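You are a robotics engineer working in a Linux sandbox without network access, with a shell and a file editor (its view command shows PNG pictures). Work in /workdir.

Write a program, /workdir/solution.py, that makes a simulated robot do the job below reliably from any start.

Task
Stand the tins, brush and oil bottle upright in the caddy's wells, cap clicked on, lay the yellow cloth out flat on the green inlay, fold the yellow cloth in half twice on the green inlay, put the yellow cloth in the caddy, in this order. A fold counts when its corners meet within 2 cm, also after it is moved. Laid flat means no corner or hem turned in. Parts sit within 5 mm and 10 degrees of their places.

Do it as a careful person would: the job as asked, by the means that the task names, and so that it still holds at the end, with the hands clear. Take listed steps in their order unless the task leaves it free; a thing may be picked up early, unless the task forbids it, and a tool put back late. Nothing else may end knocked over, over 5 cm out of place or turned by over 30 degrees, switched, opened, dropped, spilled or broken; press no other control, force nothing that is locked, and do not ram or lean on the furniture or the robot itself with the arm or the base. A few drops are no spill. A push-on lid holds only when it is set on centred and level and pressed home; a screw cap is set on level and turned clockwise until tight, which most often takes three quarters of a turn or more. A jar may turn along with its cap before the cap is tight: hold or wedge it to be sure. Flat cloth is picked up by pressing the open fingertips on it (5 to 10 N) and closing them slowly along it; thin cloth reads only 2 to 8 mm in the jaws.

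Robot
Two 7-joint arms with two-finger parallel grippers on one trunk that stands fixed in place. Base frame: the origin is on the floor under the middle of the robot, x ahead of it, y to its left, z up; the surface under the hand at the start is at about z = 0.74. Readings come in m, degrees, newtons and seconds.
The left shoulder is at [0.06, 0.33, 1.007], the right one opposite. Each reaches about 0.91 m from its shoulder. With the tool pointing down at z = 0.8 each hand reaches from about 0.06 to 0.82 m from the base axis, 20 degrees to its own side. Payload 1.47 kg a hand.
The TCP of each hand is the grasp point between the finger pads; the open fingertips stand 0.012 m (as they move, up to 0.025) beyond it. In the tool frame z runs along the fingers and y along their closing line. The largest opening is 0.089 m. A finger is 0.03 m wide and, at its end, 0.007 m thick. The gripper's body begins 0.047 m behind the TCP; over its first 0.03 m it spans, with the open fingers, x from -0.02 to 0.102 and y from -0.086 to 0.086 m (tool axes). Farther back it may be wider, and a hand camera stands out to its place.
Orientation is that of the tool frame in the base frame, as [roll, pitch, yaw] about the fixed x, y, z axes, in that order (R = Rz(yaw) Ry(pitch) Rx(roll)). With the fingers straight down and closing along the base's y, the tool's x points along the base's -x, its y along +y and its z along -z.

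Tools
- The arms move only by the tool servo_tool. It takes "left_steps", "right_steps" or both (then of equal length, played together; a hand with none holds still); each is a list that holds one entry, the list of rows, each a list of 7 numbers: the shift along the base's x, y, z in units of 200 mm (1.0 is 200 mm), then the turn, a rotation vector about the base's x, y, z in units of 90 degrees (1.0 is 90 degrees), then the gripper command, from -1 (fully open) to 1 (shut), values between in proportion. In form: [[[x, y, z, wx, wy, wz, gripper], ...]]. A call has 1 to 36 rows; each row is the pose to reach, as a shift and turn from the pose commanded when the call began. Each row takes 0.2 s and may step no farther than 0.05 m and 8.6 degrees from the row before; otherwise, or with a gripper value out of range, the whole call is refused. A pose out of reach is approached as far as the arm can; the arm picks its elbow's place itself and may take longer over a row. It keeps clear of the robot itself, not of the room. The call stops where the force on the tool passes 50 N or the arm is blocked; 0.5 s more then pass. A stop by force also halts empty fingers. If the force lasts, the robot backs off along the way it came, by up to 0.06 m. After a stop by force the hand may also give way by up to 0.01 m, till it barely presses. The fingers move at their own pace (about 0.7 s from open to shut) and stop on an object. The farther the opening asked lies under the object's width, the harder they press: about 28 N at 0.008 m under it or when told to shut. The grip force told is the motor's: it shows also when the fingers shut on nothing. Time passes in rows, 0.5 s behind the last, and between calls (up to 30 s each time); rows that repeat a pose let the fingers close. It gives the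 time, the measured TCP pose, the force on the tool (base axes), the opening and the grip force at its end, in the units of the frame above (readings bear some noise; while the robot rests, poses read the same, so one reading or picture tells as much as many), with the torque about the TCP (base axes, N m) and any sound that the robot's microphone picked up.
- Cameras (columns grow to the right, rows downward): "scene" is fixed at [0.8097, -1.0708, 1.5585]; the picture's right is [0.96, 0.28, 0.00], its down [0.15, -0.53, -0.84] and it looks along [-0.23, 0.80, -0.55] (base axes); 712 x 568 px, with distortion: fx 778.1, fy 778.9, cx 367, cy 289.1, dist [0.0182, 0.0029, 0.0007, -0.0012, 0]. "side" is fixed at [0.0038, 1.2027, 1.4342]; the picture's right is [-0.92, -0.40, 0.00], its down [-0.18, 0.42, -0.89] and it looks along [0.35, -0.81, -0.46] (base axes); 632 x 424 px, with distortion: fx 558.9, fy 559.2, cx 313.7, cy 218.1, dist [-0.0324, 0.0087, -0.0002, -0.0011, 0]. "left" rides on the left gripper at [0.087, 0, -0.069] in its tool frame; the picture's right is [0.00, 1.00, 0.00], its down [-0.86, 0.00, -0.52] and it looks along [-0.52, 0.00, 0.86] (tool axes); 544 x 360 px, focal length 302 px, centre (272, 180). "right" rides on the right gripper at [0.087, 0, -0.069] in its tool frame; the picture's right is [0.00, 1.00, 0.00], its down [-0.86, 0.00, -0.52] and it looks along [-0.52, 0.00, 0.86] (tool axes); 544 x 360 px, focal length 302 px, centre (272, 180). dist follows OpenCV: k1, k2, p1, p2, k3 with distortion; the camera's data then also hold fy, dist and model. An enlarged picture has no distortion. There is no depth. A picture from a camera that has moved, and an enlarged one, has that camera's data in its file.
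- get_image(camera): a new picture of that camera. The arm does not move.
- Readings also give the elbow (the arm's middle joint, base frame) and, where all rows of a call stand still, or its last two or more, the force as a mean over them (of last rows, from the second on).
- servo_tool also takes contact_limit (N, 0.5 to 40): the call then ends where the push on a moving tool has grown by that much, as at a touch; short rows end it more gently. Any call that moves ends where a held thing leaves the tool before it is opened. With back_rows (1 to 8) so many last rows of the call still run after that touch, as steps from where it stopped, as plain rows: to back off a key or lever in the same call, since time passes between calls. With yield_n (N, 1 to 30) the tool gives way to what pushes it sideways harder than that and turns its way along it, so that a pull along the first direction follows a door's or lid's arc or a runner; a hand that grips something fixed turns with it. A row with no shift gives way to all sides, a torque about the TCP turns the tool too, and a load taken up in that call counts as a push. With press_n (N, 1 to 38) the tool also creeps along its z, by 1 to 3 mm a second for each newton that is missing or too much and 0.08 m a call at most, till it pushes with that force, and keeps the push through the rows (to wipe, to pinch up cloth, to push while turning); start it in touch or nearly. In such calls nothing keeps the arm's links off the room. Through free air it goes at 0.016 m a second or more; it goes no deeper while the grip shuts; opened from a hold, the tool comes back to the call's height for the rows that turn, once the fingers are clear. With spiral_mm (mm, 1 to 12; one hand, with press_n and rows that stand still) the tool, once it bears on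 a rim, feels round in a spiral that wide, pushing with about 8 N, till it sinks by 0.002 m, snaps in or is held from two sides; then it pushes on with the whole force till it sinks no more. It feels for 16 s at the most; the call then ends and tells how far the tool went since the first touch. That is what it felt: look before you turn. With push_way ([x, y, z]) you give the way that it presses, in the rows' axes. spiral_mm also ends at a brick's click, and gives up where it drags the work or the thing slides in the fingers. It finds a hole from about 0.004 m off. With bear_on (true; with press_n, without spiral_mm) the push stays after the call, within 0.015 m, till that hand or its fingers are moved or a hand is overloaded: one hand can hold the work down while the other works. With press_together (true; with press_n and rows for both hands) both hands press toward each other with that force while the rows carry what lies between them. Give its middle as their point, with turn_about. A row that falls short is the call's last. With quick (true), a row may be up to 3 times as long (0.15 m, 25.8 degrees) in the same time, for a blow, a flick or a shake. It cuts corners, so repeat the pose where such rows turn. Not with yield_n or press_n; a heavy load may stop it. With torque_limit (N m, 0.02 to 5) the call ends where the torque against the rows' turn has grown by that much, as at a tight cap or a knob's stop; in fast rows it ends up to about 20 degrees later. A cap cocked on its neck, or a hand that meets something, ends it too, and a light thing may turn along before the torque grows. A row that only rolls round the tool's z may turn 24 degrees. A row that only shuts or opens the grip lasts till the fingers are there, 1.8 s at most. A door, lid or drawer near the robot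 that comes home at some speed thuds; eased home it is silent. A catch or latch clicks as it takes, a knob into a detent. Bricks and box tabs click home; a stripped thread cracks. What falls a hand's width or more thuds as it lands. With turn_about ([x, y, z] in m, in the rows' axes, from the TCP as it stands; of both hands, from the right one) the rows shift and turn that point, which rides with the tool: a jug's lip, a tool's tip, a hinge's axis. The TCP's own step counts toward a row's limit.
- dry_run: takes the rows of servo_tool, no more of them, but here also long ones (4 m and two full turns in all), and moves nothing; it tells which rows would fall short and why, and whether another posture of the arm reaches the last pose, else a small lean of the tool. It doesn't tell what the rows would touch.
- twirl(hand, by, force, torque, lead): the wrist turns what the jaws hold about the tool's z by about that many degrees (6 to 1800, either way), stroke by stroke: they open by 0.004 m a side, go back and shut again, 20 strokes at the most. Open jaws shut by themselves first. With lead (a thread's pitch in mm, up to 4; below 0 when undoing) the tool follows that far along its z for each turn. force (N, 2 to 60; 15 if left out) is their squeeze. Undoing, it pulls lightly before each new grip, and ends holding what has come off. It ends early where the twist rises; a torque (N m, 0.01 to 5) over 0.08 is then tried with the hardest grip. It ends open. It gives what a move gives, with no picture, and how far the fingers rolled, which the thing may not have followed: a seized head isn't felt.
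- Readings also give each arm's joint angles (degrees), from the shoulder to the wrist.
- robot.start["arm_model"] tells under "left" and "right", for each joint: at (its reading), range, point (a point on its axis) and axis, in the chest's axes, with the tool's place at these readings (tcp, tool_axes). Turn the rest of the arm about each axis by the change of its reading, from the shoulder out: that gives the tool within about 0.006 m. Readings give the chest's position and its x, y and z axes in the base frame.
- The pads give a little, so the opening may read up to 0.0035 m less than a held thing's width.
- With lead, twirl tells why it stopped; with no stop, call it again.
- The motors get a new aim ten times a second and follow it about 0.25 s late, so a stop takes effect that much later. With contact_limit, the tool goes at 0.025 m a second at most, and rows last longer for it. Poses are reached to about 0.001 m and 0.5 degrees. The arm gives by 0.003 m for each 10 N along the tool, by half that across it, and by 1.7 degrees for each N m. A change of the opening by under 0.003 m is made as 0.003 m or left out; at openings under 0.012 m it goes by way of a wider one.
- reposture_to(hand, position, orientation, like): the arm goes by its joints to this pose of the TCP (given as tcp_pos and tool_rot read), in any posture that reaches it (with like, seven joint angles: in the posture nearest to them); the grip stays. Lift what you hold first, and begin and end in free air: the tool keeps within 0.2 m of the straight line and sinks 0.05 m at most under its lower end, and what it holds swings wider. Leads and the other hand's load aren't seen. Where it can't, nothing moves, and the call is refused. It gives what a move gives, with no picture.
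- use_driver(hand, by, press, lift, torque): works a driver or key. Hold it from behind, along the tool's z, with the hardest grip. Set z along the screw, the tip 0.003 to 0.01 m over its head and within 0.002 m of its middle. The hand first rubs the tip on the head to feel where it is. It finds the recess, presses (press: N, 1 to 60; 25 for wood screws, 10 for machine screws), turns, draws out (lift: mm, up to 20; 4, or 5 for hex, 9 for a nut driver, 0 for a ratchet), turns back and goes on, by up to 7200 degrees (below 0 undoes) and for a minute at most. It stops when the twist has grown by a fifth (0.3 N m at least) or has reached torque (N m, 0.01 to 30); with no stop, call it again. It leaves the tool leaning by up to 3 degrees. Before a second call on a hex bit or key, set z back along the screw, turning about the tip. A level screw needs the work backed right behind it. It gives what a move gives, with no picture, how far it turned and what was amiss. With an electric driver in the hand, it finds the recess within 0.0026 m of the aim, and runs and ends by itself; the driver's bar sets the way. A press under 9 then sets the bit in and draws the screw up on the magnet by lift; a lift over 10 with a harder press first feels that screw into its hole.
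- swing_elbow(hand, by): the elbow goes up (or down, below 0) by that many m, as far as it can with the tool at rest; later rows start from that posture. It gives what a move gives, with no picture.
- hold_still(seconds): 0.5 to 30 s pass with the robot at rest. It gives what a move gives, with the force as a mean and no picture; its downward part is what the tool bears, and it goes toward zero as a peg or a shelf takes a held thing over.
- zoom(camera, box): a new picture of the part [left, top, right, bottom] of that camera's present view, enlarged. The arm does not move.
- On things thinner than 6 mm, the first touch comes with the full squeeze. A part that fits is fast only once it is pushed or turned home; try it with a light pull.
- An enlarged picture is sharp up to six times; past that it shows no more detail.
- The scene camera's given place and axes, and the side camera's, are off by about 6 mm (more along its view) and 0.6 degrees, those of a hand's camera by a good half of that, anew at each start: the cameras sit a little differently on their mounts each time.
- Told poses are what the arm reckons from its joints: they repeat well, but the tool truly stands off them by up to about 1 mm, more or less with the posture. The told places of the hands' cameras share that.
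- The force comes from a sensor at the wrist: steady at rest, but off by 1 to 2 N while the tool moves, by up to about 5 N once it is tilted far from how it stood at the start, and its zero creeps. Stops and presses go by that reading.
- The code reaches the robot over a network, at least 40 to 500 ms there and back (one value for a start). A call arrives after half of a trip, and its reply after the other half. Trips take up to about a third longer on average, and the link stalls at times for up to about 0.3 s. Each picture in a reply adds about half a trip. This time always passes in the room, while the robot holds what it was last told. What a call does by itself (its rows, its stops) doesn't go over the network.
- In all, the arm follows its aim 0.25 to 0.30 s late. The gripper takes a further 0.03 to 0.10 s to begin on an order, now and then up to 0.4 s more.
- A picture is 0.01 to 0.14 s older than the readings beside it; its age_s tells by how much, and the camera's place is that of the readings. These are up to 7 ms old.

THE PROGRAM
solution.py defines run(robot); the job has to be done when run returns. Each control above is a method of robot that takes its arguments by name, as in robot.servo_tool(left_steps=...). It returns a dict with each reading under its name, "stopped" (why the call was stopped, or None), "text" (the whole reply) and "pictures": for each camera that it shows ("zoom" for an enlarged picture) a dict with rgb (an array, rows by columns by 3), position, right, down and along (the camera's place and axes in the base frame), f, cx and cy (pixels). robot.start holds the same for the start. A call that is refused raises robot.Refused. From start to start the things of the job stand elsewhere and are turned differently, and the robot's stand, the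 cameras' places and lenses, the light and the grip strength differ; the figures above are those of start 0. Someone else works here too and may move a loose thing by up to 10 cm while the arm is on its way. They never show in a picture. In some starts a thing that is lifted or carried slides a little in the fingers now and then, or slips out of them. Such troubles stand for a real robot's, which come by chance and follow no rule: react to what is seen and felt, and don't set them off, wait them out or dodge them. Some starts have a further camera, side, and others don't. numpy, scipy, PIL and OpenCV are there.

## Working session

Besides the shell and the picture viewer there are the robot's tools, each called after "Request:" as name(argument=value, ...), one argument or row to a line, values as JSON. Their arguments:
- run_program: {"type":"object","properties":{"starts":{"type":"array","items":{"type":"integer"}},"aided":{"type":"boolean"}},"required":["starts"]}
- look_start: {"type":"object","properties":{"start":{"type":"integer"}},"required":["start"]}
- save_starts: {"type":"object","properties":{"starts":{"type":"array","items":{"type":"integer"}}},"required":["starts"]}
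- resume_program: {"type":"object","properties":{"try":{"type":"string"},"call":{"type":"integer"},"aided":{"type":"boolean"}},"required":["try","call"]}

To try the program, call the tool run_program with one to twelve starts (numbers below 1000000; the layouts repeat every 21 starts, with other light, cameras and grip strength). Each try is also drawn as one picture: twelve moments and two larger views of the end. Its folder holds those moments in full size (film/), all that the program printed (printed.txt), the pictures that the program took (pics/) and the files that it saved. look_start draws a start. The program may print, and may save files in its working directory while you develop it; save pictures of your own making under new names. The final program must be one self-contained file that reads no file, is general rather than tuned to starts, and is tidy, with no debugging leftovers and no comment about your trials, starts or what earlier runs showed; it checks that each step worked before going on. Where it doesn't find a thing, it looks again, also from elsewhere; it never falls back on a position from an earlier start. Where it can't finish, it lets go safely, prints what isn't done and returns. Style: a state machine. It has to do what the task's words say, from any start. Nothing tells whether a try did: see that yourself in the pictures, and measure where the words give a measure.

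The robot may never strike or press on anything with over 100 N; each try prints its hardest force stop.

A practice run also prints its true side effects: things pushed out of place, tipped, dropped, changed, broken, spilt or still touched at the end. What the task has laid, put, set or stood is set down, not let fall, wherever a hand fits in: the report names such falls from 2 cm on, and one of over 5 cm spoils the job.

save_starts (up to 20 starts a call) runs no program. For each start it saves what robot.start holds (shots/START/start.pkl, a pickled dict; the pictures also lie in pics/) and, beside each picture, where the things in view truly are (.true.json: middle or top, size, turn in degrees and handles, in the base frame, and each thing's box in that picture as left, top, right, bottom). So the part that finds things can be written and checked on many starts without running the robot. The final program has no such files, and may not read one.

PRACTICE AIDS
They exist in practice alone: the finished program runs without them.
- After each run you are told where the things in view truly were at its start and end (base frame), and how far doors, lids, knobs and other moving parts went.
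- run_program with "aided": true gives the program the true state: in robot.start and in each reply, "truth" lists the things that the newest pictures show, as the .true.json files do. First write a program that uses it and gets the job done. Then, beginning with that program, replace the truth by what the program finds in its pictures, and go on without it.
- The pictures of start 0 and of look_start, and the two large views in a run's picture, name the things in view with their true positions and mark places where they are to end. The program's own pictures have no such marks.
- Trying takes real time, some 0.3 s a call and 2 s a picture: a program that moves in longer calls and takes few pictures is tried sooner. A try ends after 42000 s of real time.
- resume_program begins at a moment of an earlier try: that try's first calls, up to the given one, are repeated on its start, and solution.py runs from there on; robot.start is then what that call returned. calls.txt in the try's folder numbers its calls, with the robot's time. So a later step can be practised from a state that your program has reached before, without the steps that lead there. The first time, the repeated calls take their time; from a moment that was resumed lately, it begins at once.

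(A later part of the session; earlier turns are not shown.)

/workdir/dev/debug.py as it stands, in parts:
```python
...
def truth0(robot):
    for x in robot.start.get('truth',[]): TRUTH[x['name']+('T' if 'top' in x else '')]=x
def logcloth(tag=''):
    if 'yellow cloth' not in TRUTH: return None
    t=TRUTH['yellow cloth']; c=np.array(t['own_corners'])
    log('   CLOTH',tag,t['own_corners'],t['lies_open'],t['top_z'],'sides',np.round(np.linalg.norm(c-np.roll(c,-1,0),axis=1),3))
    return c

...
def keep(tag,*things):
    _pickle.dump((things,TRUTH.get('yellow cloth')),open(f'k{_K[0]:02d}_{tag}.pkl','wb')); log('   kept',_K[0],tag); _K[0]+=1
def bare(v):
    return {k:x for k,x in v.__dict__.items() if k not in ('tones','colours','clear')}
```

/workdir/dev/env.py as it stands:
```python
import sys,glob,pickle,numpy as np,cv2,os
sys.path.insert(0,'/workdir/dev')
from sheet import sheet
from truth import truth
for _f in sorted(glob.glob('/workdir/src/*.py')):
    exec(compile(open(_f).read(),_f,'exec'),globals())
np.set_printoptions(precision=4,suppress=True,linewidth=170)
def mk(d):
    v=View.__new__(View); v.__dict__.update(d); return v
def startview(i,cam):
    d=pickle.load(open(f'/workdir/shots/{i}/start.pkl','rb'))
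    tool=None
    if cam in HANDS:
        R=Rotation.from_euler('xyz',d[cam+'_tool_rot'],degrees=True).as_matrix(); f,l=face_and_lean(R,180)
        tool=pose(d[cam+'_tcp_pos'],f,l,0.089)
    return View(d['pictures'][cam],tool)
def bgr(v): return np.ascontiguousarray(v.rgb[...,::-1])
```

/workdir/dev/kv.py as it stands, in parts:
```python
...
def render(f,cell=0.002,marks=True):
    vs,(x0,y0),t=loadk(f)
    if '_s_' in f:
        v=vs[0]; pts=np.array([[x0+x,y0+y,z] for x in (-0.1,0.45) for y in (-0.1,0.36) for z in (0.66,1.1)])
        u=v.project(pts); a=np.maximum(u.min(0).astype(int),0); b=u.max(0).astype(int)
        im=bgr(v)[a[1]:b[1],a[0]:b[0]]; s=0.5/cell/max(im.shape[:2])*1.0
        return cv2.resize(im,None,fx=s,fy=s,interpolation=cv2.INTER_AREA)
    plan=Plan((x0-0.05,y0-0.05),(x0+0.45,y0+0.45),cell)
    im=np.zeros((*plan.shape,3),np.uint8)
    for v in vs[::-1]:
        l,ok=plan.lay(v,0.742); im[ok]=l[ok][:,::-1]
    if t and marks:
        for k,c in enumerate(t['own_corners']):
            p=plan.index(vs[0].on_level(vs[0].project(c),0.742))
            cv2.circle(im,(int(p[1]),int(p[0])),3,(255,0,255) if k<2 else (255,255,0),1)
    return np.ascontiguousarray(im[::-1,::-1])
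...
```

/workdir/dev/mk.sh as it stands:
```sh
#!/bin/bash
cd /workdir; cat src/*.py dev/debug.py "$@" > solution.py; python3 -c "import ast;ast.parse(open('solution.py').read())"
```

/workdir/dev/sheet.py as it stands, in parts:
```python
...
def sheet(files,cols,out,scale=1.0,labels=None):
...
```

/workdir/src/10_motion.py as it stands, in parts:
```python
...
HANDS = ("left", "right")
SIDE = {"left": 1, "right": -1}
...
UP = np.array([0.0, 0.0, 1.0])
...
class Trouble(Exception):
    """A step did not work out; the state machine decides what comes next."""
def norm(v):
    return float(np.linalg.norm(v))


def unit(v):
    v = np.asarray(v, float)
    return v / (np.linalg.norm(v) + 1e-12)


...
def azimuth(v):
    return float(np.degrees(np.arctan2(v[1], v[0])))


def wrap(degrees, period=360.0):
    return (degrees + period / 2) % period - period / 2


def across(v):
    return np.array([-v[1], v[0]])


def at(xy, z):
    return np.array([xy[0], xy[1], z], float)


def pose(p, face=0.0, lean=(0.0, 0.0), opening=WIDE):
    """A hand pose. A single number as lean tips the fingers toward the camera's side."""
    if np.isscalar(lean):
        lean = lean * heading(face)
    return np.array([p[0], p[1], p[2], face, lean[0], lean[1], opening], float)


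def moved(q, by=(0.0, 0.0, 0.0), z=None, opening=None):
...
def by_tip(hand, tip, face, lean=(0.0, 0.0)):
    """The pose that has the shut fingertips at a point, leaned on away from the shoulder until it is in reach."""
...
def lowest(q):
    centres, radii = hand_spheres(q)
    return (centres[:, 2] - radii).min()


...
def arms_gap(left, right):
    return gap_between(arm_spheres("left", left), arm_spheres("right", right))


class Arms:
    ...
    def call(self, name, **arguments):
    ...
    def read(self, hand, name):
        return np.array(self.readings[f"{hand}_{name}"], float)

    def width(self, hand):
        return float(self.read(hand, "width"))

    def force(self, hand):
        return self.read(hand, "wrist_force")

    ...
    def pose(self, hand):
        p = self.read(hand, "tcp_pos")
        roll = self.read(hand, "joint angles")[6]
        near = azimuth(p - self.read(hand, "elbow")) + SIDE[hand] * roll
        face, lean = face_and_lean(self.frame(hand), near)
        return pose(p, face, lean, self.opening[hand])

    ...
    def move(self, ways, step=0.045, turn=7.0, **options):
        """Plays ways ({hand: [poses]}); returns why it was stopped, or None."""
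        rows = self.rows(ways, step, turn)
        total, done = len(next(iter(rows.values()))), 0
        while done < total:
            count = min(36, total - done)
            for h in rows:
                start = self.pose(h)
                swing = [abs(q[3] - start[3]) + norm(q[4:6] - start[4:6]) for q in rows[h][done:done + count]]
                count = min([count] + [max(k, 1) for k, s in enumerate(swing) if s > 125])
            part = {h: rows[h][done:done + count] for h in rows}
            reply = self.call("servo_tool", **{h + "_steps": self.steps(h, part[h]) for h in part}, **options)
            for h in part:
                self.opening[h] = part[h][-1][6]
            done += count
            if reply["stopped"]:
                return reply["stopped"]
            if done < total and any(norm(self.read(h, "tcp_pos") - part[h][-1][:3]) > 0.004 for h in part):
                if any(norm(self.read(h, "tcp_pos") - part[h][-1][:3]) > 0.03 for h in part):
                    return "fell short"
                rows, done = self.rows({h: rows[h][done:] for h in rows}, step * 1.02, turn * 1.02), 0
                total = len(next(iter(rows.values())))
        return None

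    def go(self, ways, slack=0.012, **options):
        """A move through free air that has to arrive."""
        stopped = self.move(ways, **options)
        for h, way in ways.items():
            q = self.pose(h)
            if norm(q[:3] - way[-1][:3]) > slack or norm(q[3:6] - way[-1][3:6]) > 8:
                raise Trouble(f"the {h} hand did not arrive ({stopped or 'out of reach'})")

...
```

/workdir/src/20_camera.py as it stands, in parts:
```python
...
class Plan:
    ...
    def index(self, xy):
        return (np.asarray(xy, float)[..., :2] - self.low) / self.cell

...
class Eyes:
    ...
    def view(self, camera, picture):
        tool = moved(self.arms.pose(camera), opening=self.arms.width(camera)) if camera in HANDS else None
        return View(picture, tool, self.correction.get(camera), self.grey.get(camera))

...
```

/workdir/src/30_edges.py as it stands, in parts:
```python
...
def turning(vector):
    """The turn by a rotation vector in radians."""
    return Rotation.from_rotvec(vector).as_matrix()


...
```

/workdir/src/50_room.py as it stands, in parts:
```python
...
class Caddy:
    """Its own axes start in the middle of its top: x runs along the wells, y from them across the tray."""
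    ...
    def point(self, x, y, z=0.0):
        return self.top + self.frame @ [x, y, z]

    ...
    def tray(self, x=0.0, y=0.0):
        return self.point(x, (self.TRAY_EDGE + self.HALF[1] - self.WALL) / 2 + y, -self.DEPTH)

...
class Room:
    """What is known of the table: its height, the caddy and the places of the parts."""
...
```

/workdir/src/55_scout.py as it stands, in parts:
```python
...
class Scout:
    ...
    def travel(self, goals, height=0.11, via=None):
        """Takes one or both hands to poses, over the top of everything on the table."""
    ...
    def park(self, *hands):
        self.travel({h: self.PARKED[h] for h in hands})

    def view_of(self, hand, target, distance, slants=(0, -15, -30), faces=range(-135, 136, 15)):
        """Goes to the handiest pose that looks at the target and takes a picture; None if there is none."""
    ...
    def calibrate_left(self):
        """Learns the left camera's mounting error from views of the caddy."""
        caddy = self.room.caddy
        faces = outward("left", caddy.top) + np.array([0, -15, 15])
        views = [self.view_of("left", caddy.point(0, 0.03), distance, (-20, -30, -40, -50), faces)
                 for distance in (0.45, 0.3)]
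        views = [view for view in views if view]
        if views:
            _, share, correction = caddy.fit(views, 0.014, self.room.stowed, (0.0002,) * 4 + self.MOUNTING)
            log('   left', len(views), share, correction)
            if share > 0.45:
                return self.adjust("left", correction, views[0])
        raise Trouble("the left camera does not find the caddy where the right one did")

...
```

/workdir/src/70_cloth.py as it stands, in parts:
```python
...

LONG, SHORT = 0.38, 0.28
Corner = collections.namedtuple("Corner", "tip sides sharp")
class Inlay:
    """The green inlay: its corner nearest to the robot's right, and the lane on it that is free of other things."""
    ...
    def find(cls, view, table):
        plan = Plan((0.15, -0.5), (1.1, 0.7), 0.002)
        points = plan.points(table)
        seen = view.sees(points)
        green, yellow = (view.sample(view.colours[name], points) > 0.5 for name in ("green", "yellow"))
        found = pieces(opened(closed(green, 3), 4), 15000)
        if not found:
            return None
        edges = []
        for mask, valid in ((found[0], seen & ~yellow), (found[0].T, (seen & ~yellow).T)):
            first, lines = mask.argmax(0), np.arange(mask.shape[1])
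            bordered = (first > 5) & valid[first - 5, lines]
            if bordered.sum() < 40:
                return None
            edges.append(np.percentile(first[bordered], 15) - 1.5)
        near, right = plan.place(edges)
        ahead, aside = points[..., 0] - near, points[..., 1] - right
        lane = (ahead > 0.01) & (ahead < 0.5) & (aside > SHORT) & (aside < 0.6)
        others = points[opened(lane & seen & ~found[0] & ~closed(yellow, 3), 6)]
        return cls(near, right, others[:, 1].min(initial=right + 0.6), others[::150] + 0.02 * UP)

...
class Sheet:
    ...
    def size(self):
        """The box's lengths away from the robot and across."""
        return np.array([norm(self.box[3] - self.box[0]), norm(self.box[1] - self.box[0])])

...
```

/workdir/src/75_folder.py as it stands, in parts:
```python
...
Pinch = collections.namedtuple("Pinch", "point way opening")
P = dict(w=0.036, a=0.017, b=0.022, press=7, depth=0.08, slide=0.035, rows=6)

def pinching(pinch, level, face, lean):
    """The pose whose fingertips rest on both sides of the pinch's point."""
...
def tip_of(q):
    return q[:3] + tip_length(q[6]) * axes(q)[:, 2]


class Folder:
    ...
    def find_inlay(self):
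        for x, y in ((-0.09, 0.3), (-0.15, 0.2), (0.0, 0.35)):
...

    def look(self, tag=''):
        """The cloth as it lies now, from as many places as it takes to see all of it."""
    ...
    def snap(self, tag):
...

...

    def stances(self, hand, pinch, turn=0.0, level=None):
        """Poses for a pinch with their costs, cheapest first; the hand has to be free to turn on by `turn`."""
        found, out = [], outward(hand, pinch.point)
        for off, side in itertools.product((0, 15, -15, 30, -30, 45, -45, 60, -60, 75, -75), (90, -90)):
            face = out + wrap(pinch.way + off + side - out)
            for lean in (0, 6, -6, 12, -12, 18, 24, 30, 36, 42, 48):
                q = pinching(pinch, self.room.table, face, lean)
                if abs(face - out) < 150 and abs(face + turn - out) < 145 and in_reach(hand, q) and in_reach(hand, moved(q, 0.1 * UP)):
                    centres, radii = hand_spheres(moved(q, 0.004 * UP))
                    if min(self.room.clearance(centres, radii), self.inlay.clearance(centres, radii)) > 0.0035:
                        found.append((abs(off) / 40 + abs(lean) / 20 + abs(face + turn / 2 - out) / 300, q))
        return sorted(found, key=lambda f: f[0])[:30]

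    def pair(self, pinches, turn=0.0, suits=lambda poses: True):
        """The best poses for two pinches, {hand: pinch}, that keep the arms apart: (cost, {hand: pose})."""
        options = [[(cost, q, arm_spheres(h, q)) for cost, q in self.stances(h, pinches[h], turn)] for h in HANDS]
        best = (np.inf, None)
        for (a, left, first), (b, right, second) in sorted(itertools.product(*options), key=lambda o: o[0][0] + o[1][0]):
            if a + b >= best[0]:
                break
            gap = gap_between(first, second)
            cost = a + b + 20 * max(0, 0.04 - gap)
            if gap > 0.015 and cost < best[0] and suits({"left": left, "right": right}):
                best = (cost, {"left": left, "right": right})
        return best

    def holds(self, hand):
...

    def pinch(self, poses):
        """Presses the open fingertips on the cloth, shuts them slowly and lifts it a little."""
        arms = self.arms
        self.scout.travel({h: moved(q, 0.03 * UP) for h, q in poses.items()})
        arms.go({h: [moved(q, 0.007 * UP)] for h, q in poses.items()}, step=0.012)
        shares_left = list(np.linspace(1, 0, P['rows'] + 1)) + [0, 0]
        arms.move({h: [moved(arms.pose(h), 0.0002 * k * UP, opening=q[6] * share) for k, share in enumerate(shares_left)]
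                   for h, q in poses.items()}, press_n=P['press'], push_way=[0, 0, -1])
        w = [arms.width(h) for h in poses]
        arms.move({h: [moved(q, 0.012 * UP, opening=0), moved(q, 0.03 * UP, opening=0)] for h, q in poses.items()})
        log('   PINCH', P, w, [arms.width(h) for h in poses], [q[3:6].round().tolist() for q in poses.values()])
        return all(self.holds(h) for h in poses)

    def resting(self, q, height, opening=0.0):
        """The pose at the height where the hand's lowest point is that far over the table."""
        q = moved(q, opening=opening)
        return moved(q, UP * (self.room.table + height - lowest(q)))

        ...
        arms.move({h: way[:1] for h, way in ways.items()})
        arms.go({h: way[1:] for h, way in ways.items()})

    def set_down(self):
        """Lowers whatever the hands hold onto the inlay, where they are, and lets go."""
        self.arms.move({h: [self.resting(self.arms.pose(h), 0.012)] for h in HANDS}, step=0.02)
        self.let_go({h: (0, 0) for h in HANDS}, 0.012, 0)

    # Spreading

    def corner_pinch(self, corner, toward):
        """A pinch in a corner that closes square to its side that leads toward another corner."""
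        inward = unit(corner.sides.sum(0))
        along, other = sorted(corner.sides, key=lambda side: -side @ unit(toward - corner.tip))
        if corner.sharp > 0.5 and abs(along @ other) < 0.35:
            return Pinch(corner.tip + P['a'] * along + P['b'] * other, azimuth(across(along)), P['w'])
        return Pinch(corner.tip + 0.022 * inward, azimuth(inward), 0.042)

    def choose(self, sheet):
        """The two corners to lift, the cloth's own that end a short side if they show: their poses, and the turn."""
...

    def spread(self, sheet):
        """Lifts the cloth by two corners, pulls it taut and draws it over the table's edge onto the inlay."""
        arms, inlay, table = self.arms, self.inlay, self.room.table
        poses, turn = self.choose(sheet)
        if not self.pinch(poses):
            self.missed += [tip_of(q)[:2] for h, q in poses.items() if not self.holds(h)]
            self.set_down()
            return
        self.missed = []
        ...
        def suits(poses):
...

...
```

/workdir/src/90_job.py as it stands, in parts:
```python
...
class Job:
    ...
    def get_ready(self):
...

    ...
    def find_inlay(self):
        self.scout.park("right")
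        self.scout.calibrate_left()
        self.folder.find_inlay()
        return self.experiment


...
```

View /workdir/dev/a.png

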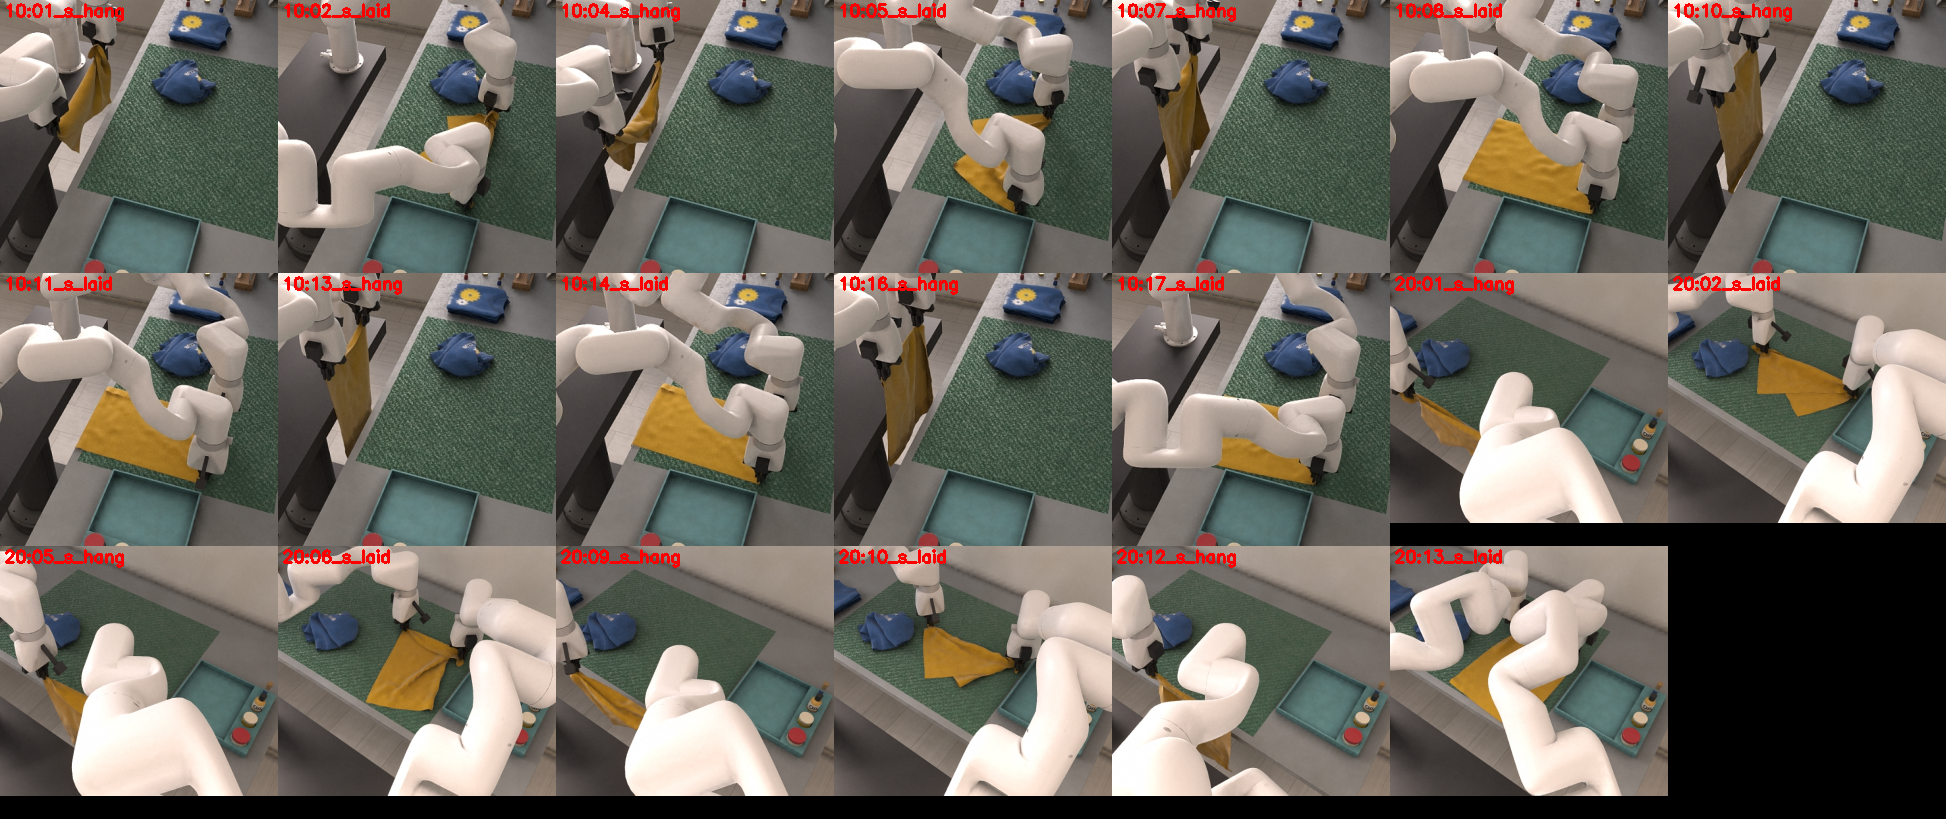

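```bash
cd /workdir && for s in 20 10; do grep -B3 "PINCH" runs/010_start$s/log.txt | grep -v "^--" | sed -E "s/'push_way': \[0, 0, -1\]//; s/servo_tool //; s/real[0-9]+//; s/ g[0-9.]+//g; s/'press': 7, //; s/, 'slide': 0.035, 'rows': 6//" | awk 'NR%4!=3' | cut -c1-235 | head -15; done; grep -h "CLOTH round[0-9]" runs/010_start20/log.txt | cut -c1-140
```

```text
#218 t=344.0   n2 L[0.5599, 0.0649, 0.7701][-45, 0, 0] F[-0.1, 0.3, -0.2] w0.044 n2 R[0.6919, -0.0789, 0.7692][-69, 0, 0] F[-0.1, -0.2, -0.1] w0.0444
#219 t=352.5  {'press_n': 7, } n9 L[0.5609, 0.064, 0.7664][-45, 0, 0] F[0.9, 0.5, 5.7] w0.003 n9 R[0.694, -0.078, 0.7677][-69, 1, 0] F[0.6, 0.0, 7.0] w0.0078
   PINCH {'w': 0.044, 'a': 0.017, 'b': 0.016, 'depth': 0.2} [0.003, 0.0078] [0.003, 0.0037] [[-46.0, 0.0, -0.0], [-69.0, 0.0, -0.0]]
#234 t=392.6   n2 L[0.4656, 0.1684, 0.7714][-51, 0, 0] F[0.0, 0.3, -0.3] w0.0355 n2 R[0.6551, -0.1011, 0.7711][-48, -4, 4] F[-0.4, 0.0, 0.2] w0.0355
#235 t=401.3  {'press_n': 7, } n9 L[0.467, 0.1671, 0.7662][-51, 0, 0] F[-0.1, 0.2, 5.4] w0.0015 n9 R[0.6572, -0.1001, 0.7668][-48, -4, 5] F[0.4, 0.5, 7.0] w0.0078
   PINCH {'w': 0.036, 'a': 0.017, 'b': 0.022, 'depth': 0.2} [0.0015, 0.0078] [0.0011, 0.0067] [[-50.0, 0.0, -0.0], [-48.0, -4.0, 4.0]]
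#245 t=420.7   n2 L[0.468, -0.0014, 0.77][-37, 0, 0] F[-0.1, 0.3, -0.2] w0.044 n2 R[0.654, -0.1095, 0.7712][98, -1, 6] F[-0.4, -0.4, 0.1] w0.0437
#246 t=426.6  {'press_n': 7, } n9 L[0.4691, -0.0026, 0.7662][-37, 0, 0] F[1.2, -0.6, 5.6] w0.003 n9 R[0.6555, -0.1082, 0.7675][98, 0, 6] F[-0.8, -0.4, 6.6] w0.0033
   PINCH {'w': 0.044, 'a': 0.017, 'b': 0.016, 'depth': 0.2} [0.003, 0.0033] [0.0022, 0.0033] [[-37.0, 0.0, -0.0], [98.0, -1.0, 6.0]]
#262 t=464.0   n2 L[0.3501, 0.0881, 0.7707][-69, 0, 0] F[0.5, 0.3, -0.7] w0.0355 n2 R[0.4232, -0.0862, 0.7714][-64, 0, 0] F[-0.5, 0.1, 0.3] w0.0359
#263 t=472.3  {'press_n': 7, } n9 L[0.351, 0.0877, 0.7661][-69, 0, 0] F[0.0, 0.0, 5.9] w0.0 n9 R[0.4247, -0.084, 0.7671][-64, 0, 0] F[0.6, 0.0, 6.9] w0.0111
   PINCH {'w': 0.036, 'a': 0.017, 'b': 0.022, 'depth': 0.2} [0.0, 0.0111] [0.0, 0.0107] [[-69.0, 0.0, -0.0], [-64.0, 0.0, -0.0]]
#273 t=492.5   n2 L[0.3469, 0.0846, 0.7702][-70, 0, 0] F[0.2, 0.6, -0.6] w0.0437 n2 R[0.6674, -0.086, 0.7687][91, 0, 0] F[-0.3, -0.2, -0.1] w0.0437
#274 t=496.8  {'press_n': 7, } n9 L[0.347, 0.0837, 0.7663][-70, 0, 0] F[0.4, 0.3, 5.7] w0.0022 n9 R[0.6681, -0.0848, 0.766][91, 0, 0] F[-0.6, -0.5, 6.5] w0.0033
   PINCH {'w': 0.044, 'a': 0.017, 'b': 0.028, 'depth': 0.2} [0.0022, 0.0033] [0.0022, 0.0033] [[-70.0, 0.0, -0.0], [91.0, -0.0, 0.0]]
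#187 t=325.4   n2 L[0.6059, 0.0754, 0.7706][11, 0, 0] F[0.1, -0.1, 1.1] w0.0444 n2 R[0.4543, 0.0105, 0.7707][97, 0, 0] F[0.2, -0.4, 0.2] w0.042
#188 t=329.2  {'press_n': 7, } n9 L[0.6069, 0.0741, 0.7698][11, 0, 0] F[0.3, -1.1, 7.0] w0.0084 n9 R[0.4556, 0.0119, 0.7694][97, 0, 0] F[0.8, -0.3, 6.4] w0.0101
   PINCH {'w': 0.044, 'a': 0.017, 'b': 0.016, 'depth': 0.07} [0.0084, 0.0101] [0.0072, 0.0072] [[12.0, 0.0, 0.0], [97.0, -0.0, 0.0]]
#205 t=373.9   n2 L[0.54, 0.1719, 0.7698][108, 0, 0] F[-0.1, -0.2, -0.2] w0.0444 n2 R[0.4868, -0.03, 0.7694][61, 0, 0] F[0.2, -0.5, 0.0] w0.0437
#206 t=382.3  {'press_n': 7, } n9 L[0.5404, 0.1718, 0.7665][107, 0, 0] F[-0.6, -0.6, 4.8] w0.0024 n9 R[0.4878, -0.0296, 0.7659][61, 0, 0] F[0.4, -0.9, 6.7] w0.0029
   PINCH {'w': 0.044, 'a': 0.017, 'b': 0.028, 'depth': 0.07} [0.0024, 0.0029] [0.0024, 0.0031] [[107.0, -0.0, 0.0], [60.0, 0.0, 0.0]]
#222 t=422.9   n2 L[0.6605, 0.2402, 0.7709][4, 0, 0] F[-0.5, -0.3, -0.2] w0.0439 n2 R[0.458, 0.1483, 0.7719][22, 6, 2] F[-0.1, -0.4, -0.2] w0.0437
#223 t=431.9  {'press_n': 7, } n9 L[0.6621, 0.238, 0.7673][5, 0, 0] F[-1.3, -0.6, 6.7] w0.0036 n9 R[0.4596, 0.1498, 0.7667][22, 6, 3] F[0.3, -0.3, 6.5] w0.0024
   PINCH {'w': 0.044, 'a': 0.017, 'b': 0.016, 'depth': 0.07} [0.0036, 0.0024] [0.0031, 0.0024] [[5.0, 0.0, 0.0], [22.0, 6.0, 2.0]]
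#239 t=468.6   n2 L[0.3155, 0.0872, 0.7701][-93, 0, 0] F[-0.3, -0.2, -0.3] w0.0437 n2 R[0.3117, -0.1415, 0.7706][-91, 0, 0] F[-0.1, -0.6, 0.2] w0.0437
#240 t=473.0  {'press_n': 7, } n9 L[0.3166, 0.0856, 0.7668][-93, 0, -1] F[0.1, -0.8, 6.2] w0.0029 n9 R[0.3134, -0.1406, 0.766][-91, 0, 0] F[-0.1, -1.8, 8.4] w0.0024
   PINCH {'w': 0.044, 'a': 0.017, 'b': 0.016, 'depth': 0.07} [0.0029, 0.0024] [0.0029, 0.0024] [[-93.0, -0.0, -0.0], [-91.0, -0.0, -0.0]]
#255 t=508.3   n2 L[0.6874, 0.093, 0.7694][82, 0, 0] F[-0.4, -0.3, -0.3] w0.0432 n2 R[0.6775, -0.1313, 0.7705][90, 0, 0] F[-0.2, -0.4, 0.1] w0.0432
#256 t=516.7  {'press_n': 7, } n9 L[0.6888, 0.0923, 0.7675][82, 0, 0] F[-1.6, -0.1, 6.1] w0.0103 n9 R[0.6786, -0.1307, 0.7659][90, 0, 0] F[0.3, -0.2, 6.3] w0.0077
   PINCH {'w': 0.044, 'a': 0.017, 'b': 0.016, 'depth': 0.07} [0.0103, 0.0077] [0.0103, 0.0019] [[82.0, 0.0, 0.0], [90.0, 0.0, 0.0]]
   CLOTH round0 [[0.563, 0.061, 0.741], [0.508, 0.003, 0.755], [0.723, -0.069, 0.744], [0.689, 0.071, 0.752]] 0.27 0.802 sides [0.081 0.227 
   CLOTH round1 [[0.659, 0.333, 0.747], [0.441, 0.16, 0.741], [0.617, -0.093, 0.747], [0.45, -0.01, 0.741]] 0.55 0.774 sides [0.278 0.308 0.
   CLOTH round2 [[0.657, 0.331, 0.746], [0.437, 0.155, 0.742], [0.615, -0.113, 0.755], [0.447, -0.008, 0.741]] 0.56 0.776 sides [0.282 0.322
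   CLOTH round3 [[0.326, 0.095, 0.741], [0.411, -0.033, 0.741], [0.648, -0.104, 0.741], [0.669, 0.176, 0.742]] 0.62 0.768 sides [0.154 0.247
   CLOTH round4 [[0.317, 0.084, 0.741], [0.403, -0.066, 0.741], [0.639, -0.105, 0.741], [0.654, 0.177, 0.742]] 0.63 0.768 sides [0.173 0.239
   CLOTH round5 [[0.628, 0.314, 0.746], [0.4, 0.136, 0.742], [0.657, -0.122, 0.753], [0.443, 0.036, 0.748]] 0.47 0.774 sides [0.289 0.364 0.
   CLOTH round6 [[0.667, 0.195, 0.751], [0.657, -0.091, 0.743], [0.294, -0.086, 0.741], [0.32, 0.211, 0.741]] 0.89 0.76 sides [0.286 0.363 0
```

```bash
cd /workdir && cat > dev/t11.py <<'E'
exec(open('/workdir/dev/kv.py').read().split("if __name__")[0])
F=[render(f'/workdir/runs/{f}.pkl',0.0008,False) for f in sys.argv[1:]]
sheet(F,3,'/workdir/dev/a.png',1)
E
python3 dev/t11.py 010_start10/k09_round3 010_start10/k12_round4 010_start20/k07_round3
```

```text
(no output)
```

View /workdir/dev/a.png

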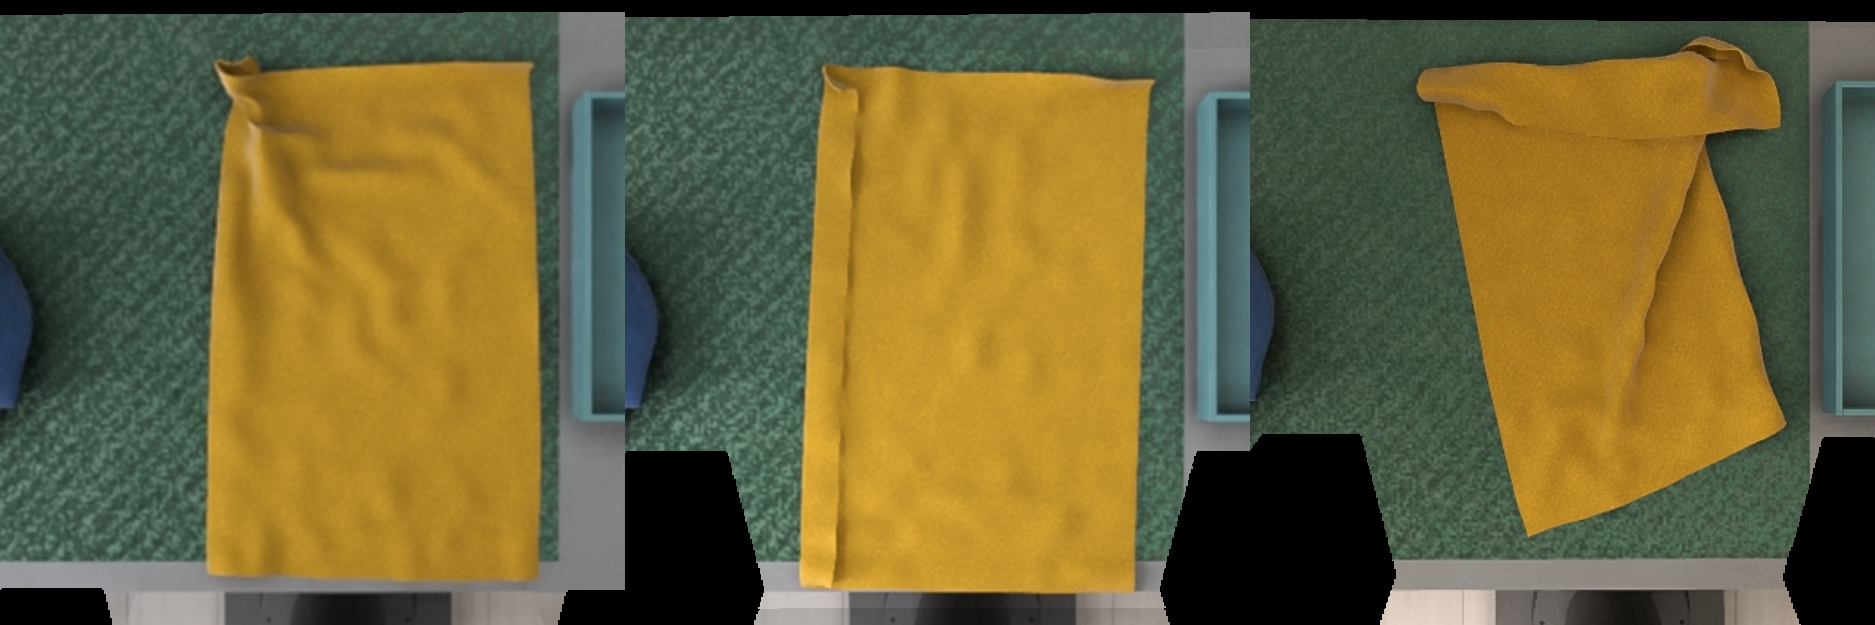

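```bash
cd /workdir && sed -i 's/^LONG, SHORT = 0.38, 0.28/LONG, SHORT = 0.41, 0.3/' src/70_cloth.py && sed -i 's/            if share > 0.45:\n                return self.adjust/X/' src/55_scout.py && python3 - <<'E'
p='/workdir/src/55_scout.py'; s=open(p).read()
s=s.replace("            if share > 0.45:\n                return self.adjust","            if share > 0.3:\n                return self.adjust")
open(p,'w').write(s)
p='/workdir/src/75_folder.py'; s=open(p).read()
s=s.replace("P = dict(w=0.036, a=0.017, b=0.022, press=7, depth=0.08, slide=0.035, rows=6)","P = dict(w=0.046, a=0.015, b=0.012, press=7, depth=0.06, slide=0.045, rows=6, h=0.004, mode='edge', wf=0.044, w2=0.055)")
a=s.index("    def resting(self, q, height"); b=s.index("    # Spreading")
s=s[:a]+'''    def resting(self, hand, q, height, by=(0.0, 0.0), opening=0.0, level=None):
        """The pose with its tips shifted, and its lowest point at a height over the table."""
        level = (level or self.room.table) + height
        q = moved(by_tip(hand, at(tip_of(q)[:2] + by, level + 0.003), q[3], q[4:6]), opening=opening)
        return moved(q, UP * (level - lowest(q)))

    def let_go(self, outwards, height, slide, level=None):
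        """Opens the jaws just over the table and strokes the pinched bit outward with them."""
        arms, ways = self.arms, {}
        for h, way in outwards.items():
            q = arms.pose(h)
            stroke = [self.resting(h, q, height, share * slide * np.array(way), 0.02, level) for share in (0.33, 0.67, 1)]
            ways[h] = [moved(q, opening=0.014)] + stroke + [moved(stroke[-1], 0.05 * UP)]
        arms.move({h: way[:1] for h, way in ways.items()})
        arms.move({h: way[1:] for h, way in ways.items()})

    def set_down(self, hands=HANDS):
        """Lowers whatever the hands hold onto the inlay, where they are, and lets go."""
        self.arms.move({h: [self.resting(h, self.arms.pose(h), 0.01)] for h in hands}, step=0.02)
        self.let_go({h: (0, 0) for h in hands}, 0.01, 0)

    def jaws(self, tag, hands=HANDS):
        for h in hands:
            q = self.arms.pose(h); v = self.eyes.view(h, {**self.arms.call('zoom', camera=h, box=[181, 170, 363, 290])['pictures']['zoom']})
            keep('j_' + tag + h[0], [bare(v)], (0, 0))

'''+s[b:]
a=s.index("    def spread(self, sheet):")
s=s[:a]+'''    def held(self, faces, x, height, span, y=None):
        y = y or self.inlay.middle(span + 0.03)
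        return {h: by_tip(h, np.array([self.inlay.near + x, y + SIDE[h] * span / 2, self.room.table + height]), faces[h])
                for h in HANDS}

    def follow(self, way, **options):
        self.arms.go({h: [poses[h] for poses in way] for h in way[0]}, **options)
        if not all(self.holds(h) for h in way[0]):
            raise Trouble("the cloth has slipped out")

    def draw_on(self, faces, span, hang, end, height):
        """Lets the hanging cloth down before the table's edge and draws it over that onto the inlay."""
        held = functools.partial(self.held, faces, span=span)
        low = max(hang - P['depth'], 0.07)
        self.follow([held(-0.06, hang + 0.04)] + [held(-0.06, low)] * 3)
        logtips(self, 'hang')
        last = {h: self.resting(h, q, height) for h, q in held(end, 0.0).items()}
        self.follow([held(0.25 * end, 0.6 * low), held(0.7 * end, 0.045), held(end - 0.025, 0.02), last], step=0.03)

    def spread(self, sheet):
        """Lifts the cloth by two corners, pulls it taut and draws it over the table's edge onto the inlay."""
        arms, inlay = self.arms, self.inlay
        poses, turn = self.choose(sheet)
        if not self.pinch(poses):
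            self.missed += [tip_of(q)[:2] for h, q in poses.items() if not self.holds(h)]
            self.set_down()
            return
        self.missed = []
        faces = {h: q[3] + turn for h, q in poses.items()}
        span = np.clip(norm(tip_of(poses["left"]) - tip_of(poses["right"])) - 0.025, 0.19, 0.38)
        self.follow([{h: moved(arms.pose(h), 0.07 * UP) for h in HANDS}, self.held(faces, 0.15, 0.3, span), self.held(faces, 0.06, 0.44, span)])
        arms.move({h: [moved(arms.pose(h), (0, SIDE[h] * (0.48 - span) / 2, 0))] for h in HANDS}, step=0.02, contact_limit=3)
        taut = norm(tip_of(arms.pose("left")) - tip_of(arms.pose("right")))
        log('   TAUT', taut, arms.force('left'), arms.force('right'))
        self.jaws('taut')
        span = min(taut - 0.005, inlay.left - inlay.right - 0.035)
        hang = LONG - 0.022 if span < 0.32 else SHORT - 0.022 if taut < 0.41 else 0.25
        self.follow([self.held(faces, 0.06, 0.44, span), self.held(faces, -0.06, 0.44, span)])
        self.draw_on(faces, span, hang, 0.008 + max(hang, 0.29), 0.004)
        logtips(self, 'laid')
        self.let_go({h: (1, 0) for h in HANDS}, P['h'], P['slide'])

    def is_flat(self, sheet):
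        tips = np.array([c.tip for c in sheet.tips])
        return (sheet.area > 0.95 * LONG * SHORT and min(c.sharp for c in sheet.tips) > 0.6
                and np.linalg.norm(tips - sheet.box, axis=1).max() < 0.02 and sheet.size[0] > sheet.size[1])

    # Folding

    def fold(self, ends, length, opening):
        """Pinches up the cloth at both ends of a line, so that its halves hang together, and lays them down."""
        options = []
        for a, b in (ends, ends[::-1]):
            line = unit(a - b)
            turn = wrap(90 - azimuth(line))
            if abs(turn) < 115:
                pinches = {"left": Pinch(a - P['a'] * line, azimuth(across(line)), opening),
                           "right": Pinch(b + P['a'] * line, azimuth(across(line)), opening)}
                options.append((*self.pair(pinches, turn, square=True), turn))
        _, poses, turn = min(options, key=lambda o: o[0])
        if poses is None:
            raise Trouble("the line to be folded along cannot be reached")
        if not self.pinch(poses):
            self.set_down()
            return False
        logtips(self, 'pinched'); self.jaws('fold')
        tips = {h: tip_of(self.arms.pose(h)) for h in HANDS}
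        span, middle, hang = norm(tips["left"] - tips["right"]), sum(tips.values()) / 2, length / 2 - opening / 2
        faces = {h: q[3] + turn for h, q in poses.items()}
        way = []
        for share in np.linspace(0, 1, 7):
            spin = turning(np.radians(share * turn) * UP)
            way.append({h: by_tip(h, at(middle + spin @ (tips[h] - middle), self.room.table + hang + 0.025), poses[h][3] + share * turn) for h in HANDS})
        self.follow(way[:1] + way, step=0.025)
        self.snap('tent')
        held = functools.partial(self.held, faces, span=span)
        if P['mode'] == 'edge':
            self.follow([held(0.1, hang + 0.04)])
            self.draw_on(faces, span, hang, 0.025 + hang, 0.005)
            out = (1, 0)
        else:
            end = 0.04
            far = end + hang + 0.08
            self.follow([held(far, hang + 0.025)] * 3)
            lay = [held(far - 0.08 * a / 90 - hang * np.sin(np.radians(a)), 0.01 + (hang - 0.012) * np.cos(np.radians(a))) for a in (10, 25, 40, 55, 70, 82)]
            self.follow(lay + [{h: self.resting(h, q, 0.005) for h, q in held(end, 0.0).items()}], step=0.02)
            out = (-1, 0)
        logtips(self, 'folded')
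        self.let_go({h: out for h in HANDS}, 0.008, 0.03)
        return True

    def fold_first(self, sheet):
        near_right, near_left, far_left, far_right = sheet.box
        return self.fold(((near_left + far_left) / 2, (near_right + far_right) / 2), LONG, P['wf'])

    def fold_second(self, sheet):
        near_right, near_left, far_left, far_right = sheet.box
        return self.fold(((near_left + near_right) / 2, (far_left + far_right) / 2), SHORT, P['w2'])

    # Putting it away

    def stow(self, sheet):
        """Takes the folded cloth by the middle of its spine and draws it over the caddy's side into the tray."""
        arms, caddy, table = self.arms, self.room.caddy, self.room.table
        near_right, near_left, far_left, far_right = sheet.box
        near, far = (near_right + near_left) / 2, (far_right + far_left) / 2
        spine, tail = (far, near) if P['mode'] == 'edge' else (near, far)
        way = unit(tail - spine)
        turn = wrap(caddy.yaw + 90 - azimuth(way))
        self.scout.park("left")
        q = self.stances("right", Pinch(spine + 0.012 * way, azimuth(way), 0.055), turn, True)[0][1]
        if not self.pinch({"right": q}):
            self.set_down(("right",))
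            return False
        self.jaws('spine', ('right',))
        face, hang = q[3] + turn, SHORT / 2 - 0.022
        start = tip_of(q)
        logtips(self, 'spine')

        def over_tray(y, height):
            return {"right": by_tip("right", caddy.tray(0, y) + height * UP, face)}

        self.follow([{"right": by_tip("right", start + at(0.35 * hang * way, 0.75 * hang), q[3])},
                     {"right": by_tip("right", start + at(0.8 * hang * way, hang + 0.06), q[3])}], step=0.03)
        self.follow([over_tray(0.13, hang + 0.05)] + [over_tray(0.13, hang + 0.005)] * 2, step=0.03)
        self.snap('overtray')
        self.follow([over_tray(0.07, hang - 0.015), over_tray(0.0, 0.075), over_tray(-0.05, 0.035), over_tray(-0.06, 0.008)], step=0.02)
        self.snap('intray')
        self.let_go({"right": (0, 0)}, 0.008, 0.0, caddy.tray()[2])
        return True


def logtips(self, tag):
    self.arms.call('zoom', camera='scene', box=[150, 100, 550, 500]); logcloth(tag)
    log('      tips', [tip_of(self.arms.pose(h)).round(4).tolist() for h in HANDS], [self.arms.width(h) for h in HANDS])
'''
s=s.replace("def stances(self, hand, pinch, turn=0.0, level=None):","def stances(self, hand, pinch, turn=0.0, square=False):")
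s=s.replace("itertools.product((0, 15, -15, 30, -30, 45, -45, 60, -60, 75, -75), (90, -90))","itertools.product((0,) if square else (0, 15, -15, 30, -30, 45, -45, 60, -60, 75, -75), (90, -90))")
s=s.replace("def pair(self, pinches, turn=0.0, suits=lambda poses: True):","def pair(self, pinches, turn=0.0, square=False):").replace("self.stances(h, pinches[h], turn)]","self.stances(h, pinches[h], turn, square)]").replace(' and suits({"left": left, "right": right})','')
s=s.replace("if abs(face - out) < 150 and abs(face + turn - out) < 145 and","if abs(face - out) < 165 and abs(face + turn - out) < 160 and")
s=s.replace("found.append((abs(off) / 40 +","found.append((abs(off) / 25 +")
s=s.replace("azimuth(inward), 0.042)","azimuth(inward), 0.046)")
s=s.replace("log('   PINCH', P, w,","log('   PINCH', [P[k] for k in ('w','b','h','slide')], w,")
open(p,'w').write(s)
E
cat > dev/e8.py <<'E'
import random
def oracle(sheet):
    """truth marks the clean corners"""
    c=np.array(TRUTH['yellow cloth']['own_corners']); out=[]
    for k in sheet.corners:
        d=np.linalg.norm(c[:,:2]-k.tip,axis=1); j=d.argmin()
        ang=np.degrees(np.arccos(k.sides[0]@k.sides[1]))
        good=d[j]<0.007+0.4*(c[j,2]-0.741) and abs(ang-88)<14
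        out.append(k._replace(sharp=1.0 if good else 0.45 if d[j]<0.03 else min(k.sharp,0.1)))
    sheet.__dict__['corners']=out
def run(robot):
    truth0(robot); J=Job(robot); A=J.arms; F=J.folder; J.get_ready()
    J.scout.eyes.look('scene')
    b=TRUTH['dusting brush']; q=pinching(Pinch(np.array(b['centre'][:2]),0,0.035),0.743,b['yaw'],0)
    J.scout.travel({'right':q}); A.move({'right':[moved(q,opening=0)]*3})
    q2=pose(J.room.caddy.point(0.02,-0.122,0.035),0,0,0)
    q2=pose([J.room.caddy.top[0]+0.0,J.room.caddy.top[1]-0.165,q[2]+0.001],0,0,0)
    A.go({'right':[moved(q,(0,0,0.13),opening=0),moved(q2,(0,0,0.13)),q2,moved(q2,opening=0.025),moved(q2,(0,0,0.15),opening=0.025)]})
    J.find_inlay()
    P.update(mode=random.choice(['edge','near']),h=random.choice([0.002,0.004]))
    log('PARAMS',P)
    try:
        for k in range(8):
            sheet=F.look(f'round{k}'); flat=F.is_flat(sheet) and TRUTH['yellow cloth']['lies_open']>0.95
            if flat or k==7: break
            oracle(sheet)
            P.update(random.choice([dict(w=0.046,b=0.014),dict(w=0.05,b=0.006)]))
            F.spread(sheet)
        print('rounds',k,flat,int(_time.time()-_T0))
        if not flat: return
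        for step in (F.fold_first,F.fold_second,F.stow):
            for k in range(3):
                ok=step(sheet)
                if step==F.stow and ok:
                    v=J.scout.view_of('right',J.room.caddy.tray(),0.35); logcloth('end'); keep('tray',[bare(v)],(F.inlay.near,F.inlay.right-0.35))
                else: sheet=F.look(step.__name__)
                if ok: break
    except Trouble as e:
        print(e); log('TROUBLE',e); F.snap('trouble')
    print('end',int(_time.time()-_T0))
E
python3 - <<'E'
p='/workdir/src/90_job.py'; s=open(p).read()
s=s.replace("return self.experiment","return None")
open(p,'w').write(s)
p='/workdir/dev/kv.py'; s=open(p).read()
s=s.replace("    if '_s_' in f:","    if '_j_' in f:\n        return cv2.resize(bgr(vs[0])[:,92:452],(int(0.5/cell),)*2,interpolation=cv2.INTER_AREA)\n    if '_s_' in f:")
open(p,'w').write(s)
E
dev/mk.sh dev/e8.py; cat > dev/t12.py <<'E'
exec(open('/workdir/dev/env.py').read())
log=print
class S: pass
for x0,y0 in ((0.458,-0.078),(0.458,-0.178),(0.408,-0.028),(0.308,-0.178),(0.308,-0.128)):
    sc=S(); sc.arms=sc.eyes=None; sc.room=Room(); sc.room.caddy=Caddy([x0+0.24,y0-0.142,0.766],0)
    F=Folder(sc); F.inlay=Inlay(x0,y0,y0+0.415,np.zeros((0,3)))
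    o=np.array([x0,y0])
    for ends in ((o+(0.215,0.335),o+(0.215,0.035)),(o+(0.02,0.185),o+(0.225,0.185))):
      for a,b in (ends,ends[::-1]):
        line=unit(a-b); turn=wrap(90-azimuth(line))
        if abs(turn)<115:
            c,ps=F.pair({"left": Pinch(a - 0.015 * line, azimuth(across(line)), 0.05),"right": Pinch(b + 0.015 * line, azimuth(across(line)), 0.05)},turn,True)
            print(x0,y0,turn,round(c,2),ps and ([q[3:6].round().tolist() for q in ps.values()],round(arms_gap(*ps.values()),3)))
E
python3 dev/t12.py
```

```text
0.458 -0.078 0.0 0.49 ([[-90.0, -0.0, -0.0], [90.0, 0.0, 0.0]], 0.056)
0.458 -0.078 -90.0 3.41 ([[-0.0, 36.0, -0.0], [0.0, 18.0, 0.0]], 0.021)
0.458 -0.078 90.0 1.75 ([[-0.0, 0.0, -0.0], [0.0, 24.0, 0.0]], 0.023)
0.458 -0.178 0.0 0.48 ([[-90.0, 0.0, -0.0], [90.0, 0.0, 0.0]], 0.056)
0.458 -0.178 -90.0 1.78 ([[0.0, 24.0, 0.0], [0.0, 0.0, 0.0]], 0.025)
0.458 -0.178 90.0 1.77 ([[-0.0, 0.0, -0.0], [0.0, 24.0, 0.0]], 0.025)
0.408 -0.028 0.0 0.48 ([[-90.0, 0.0, -0.0], [90.0, 0.0, 0.0]], 0.056)
0.408 -0.028 -90.0 3.44 ([[-0.0, 36.0, -0.0], [0.0, 18.0, 0.0]], 0.021)
0.408 -0.028 90.0 1.73 ([[0.0, 0.0, 0.0], [0.0, 24.0, 0.0]], 0.025)
0.308 -0.178 0.0 0.45 ([[-90.0, 0.0, -0.0], [90.0, 0.0, 0.0]], 0.056)
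0.308 -0.178 -90.0 1.16 ([[0.0, 0.0, 0.0], [0.0, -12.0, -0.0]], 0.026)
0.308 -0.178 90.0 1.21 ([[0.0, -12.0, -0.0], [0.0, 0.0, 0.0]], 0.024)
0.308 -0.128 0.0 0.45 ([[-90.0, -0.0, -0.0], [90.0, 0.0, 0.0]], 0.056)
0.308 -0.128 -90.0 1.13 ([[-0.0, 0.0, -0.0], [-0.0, -12.0, 0.0]], 0.028)
0.308 -0.128 90.0 1.38 ([[0.0, -12.0, -0.0], [0.0, 0.0, 0.0]], 0.015)
```

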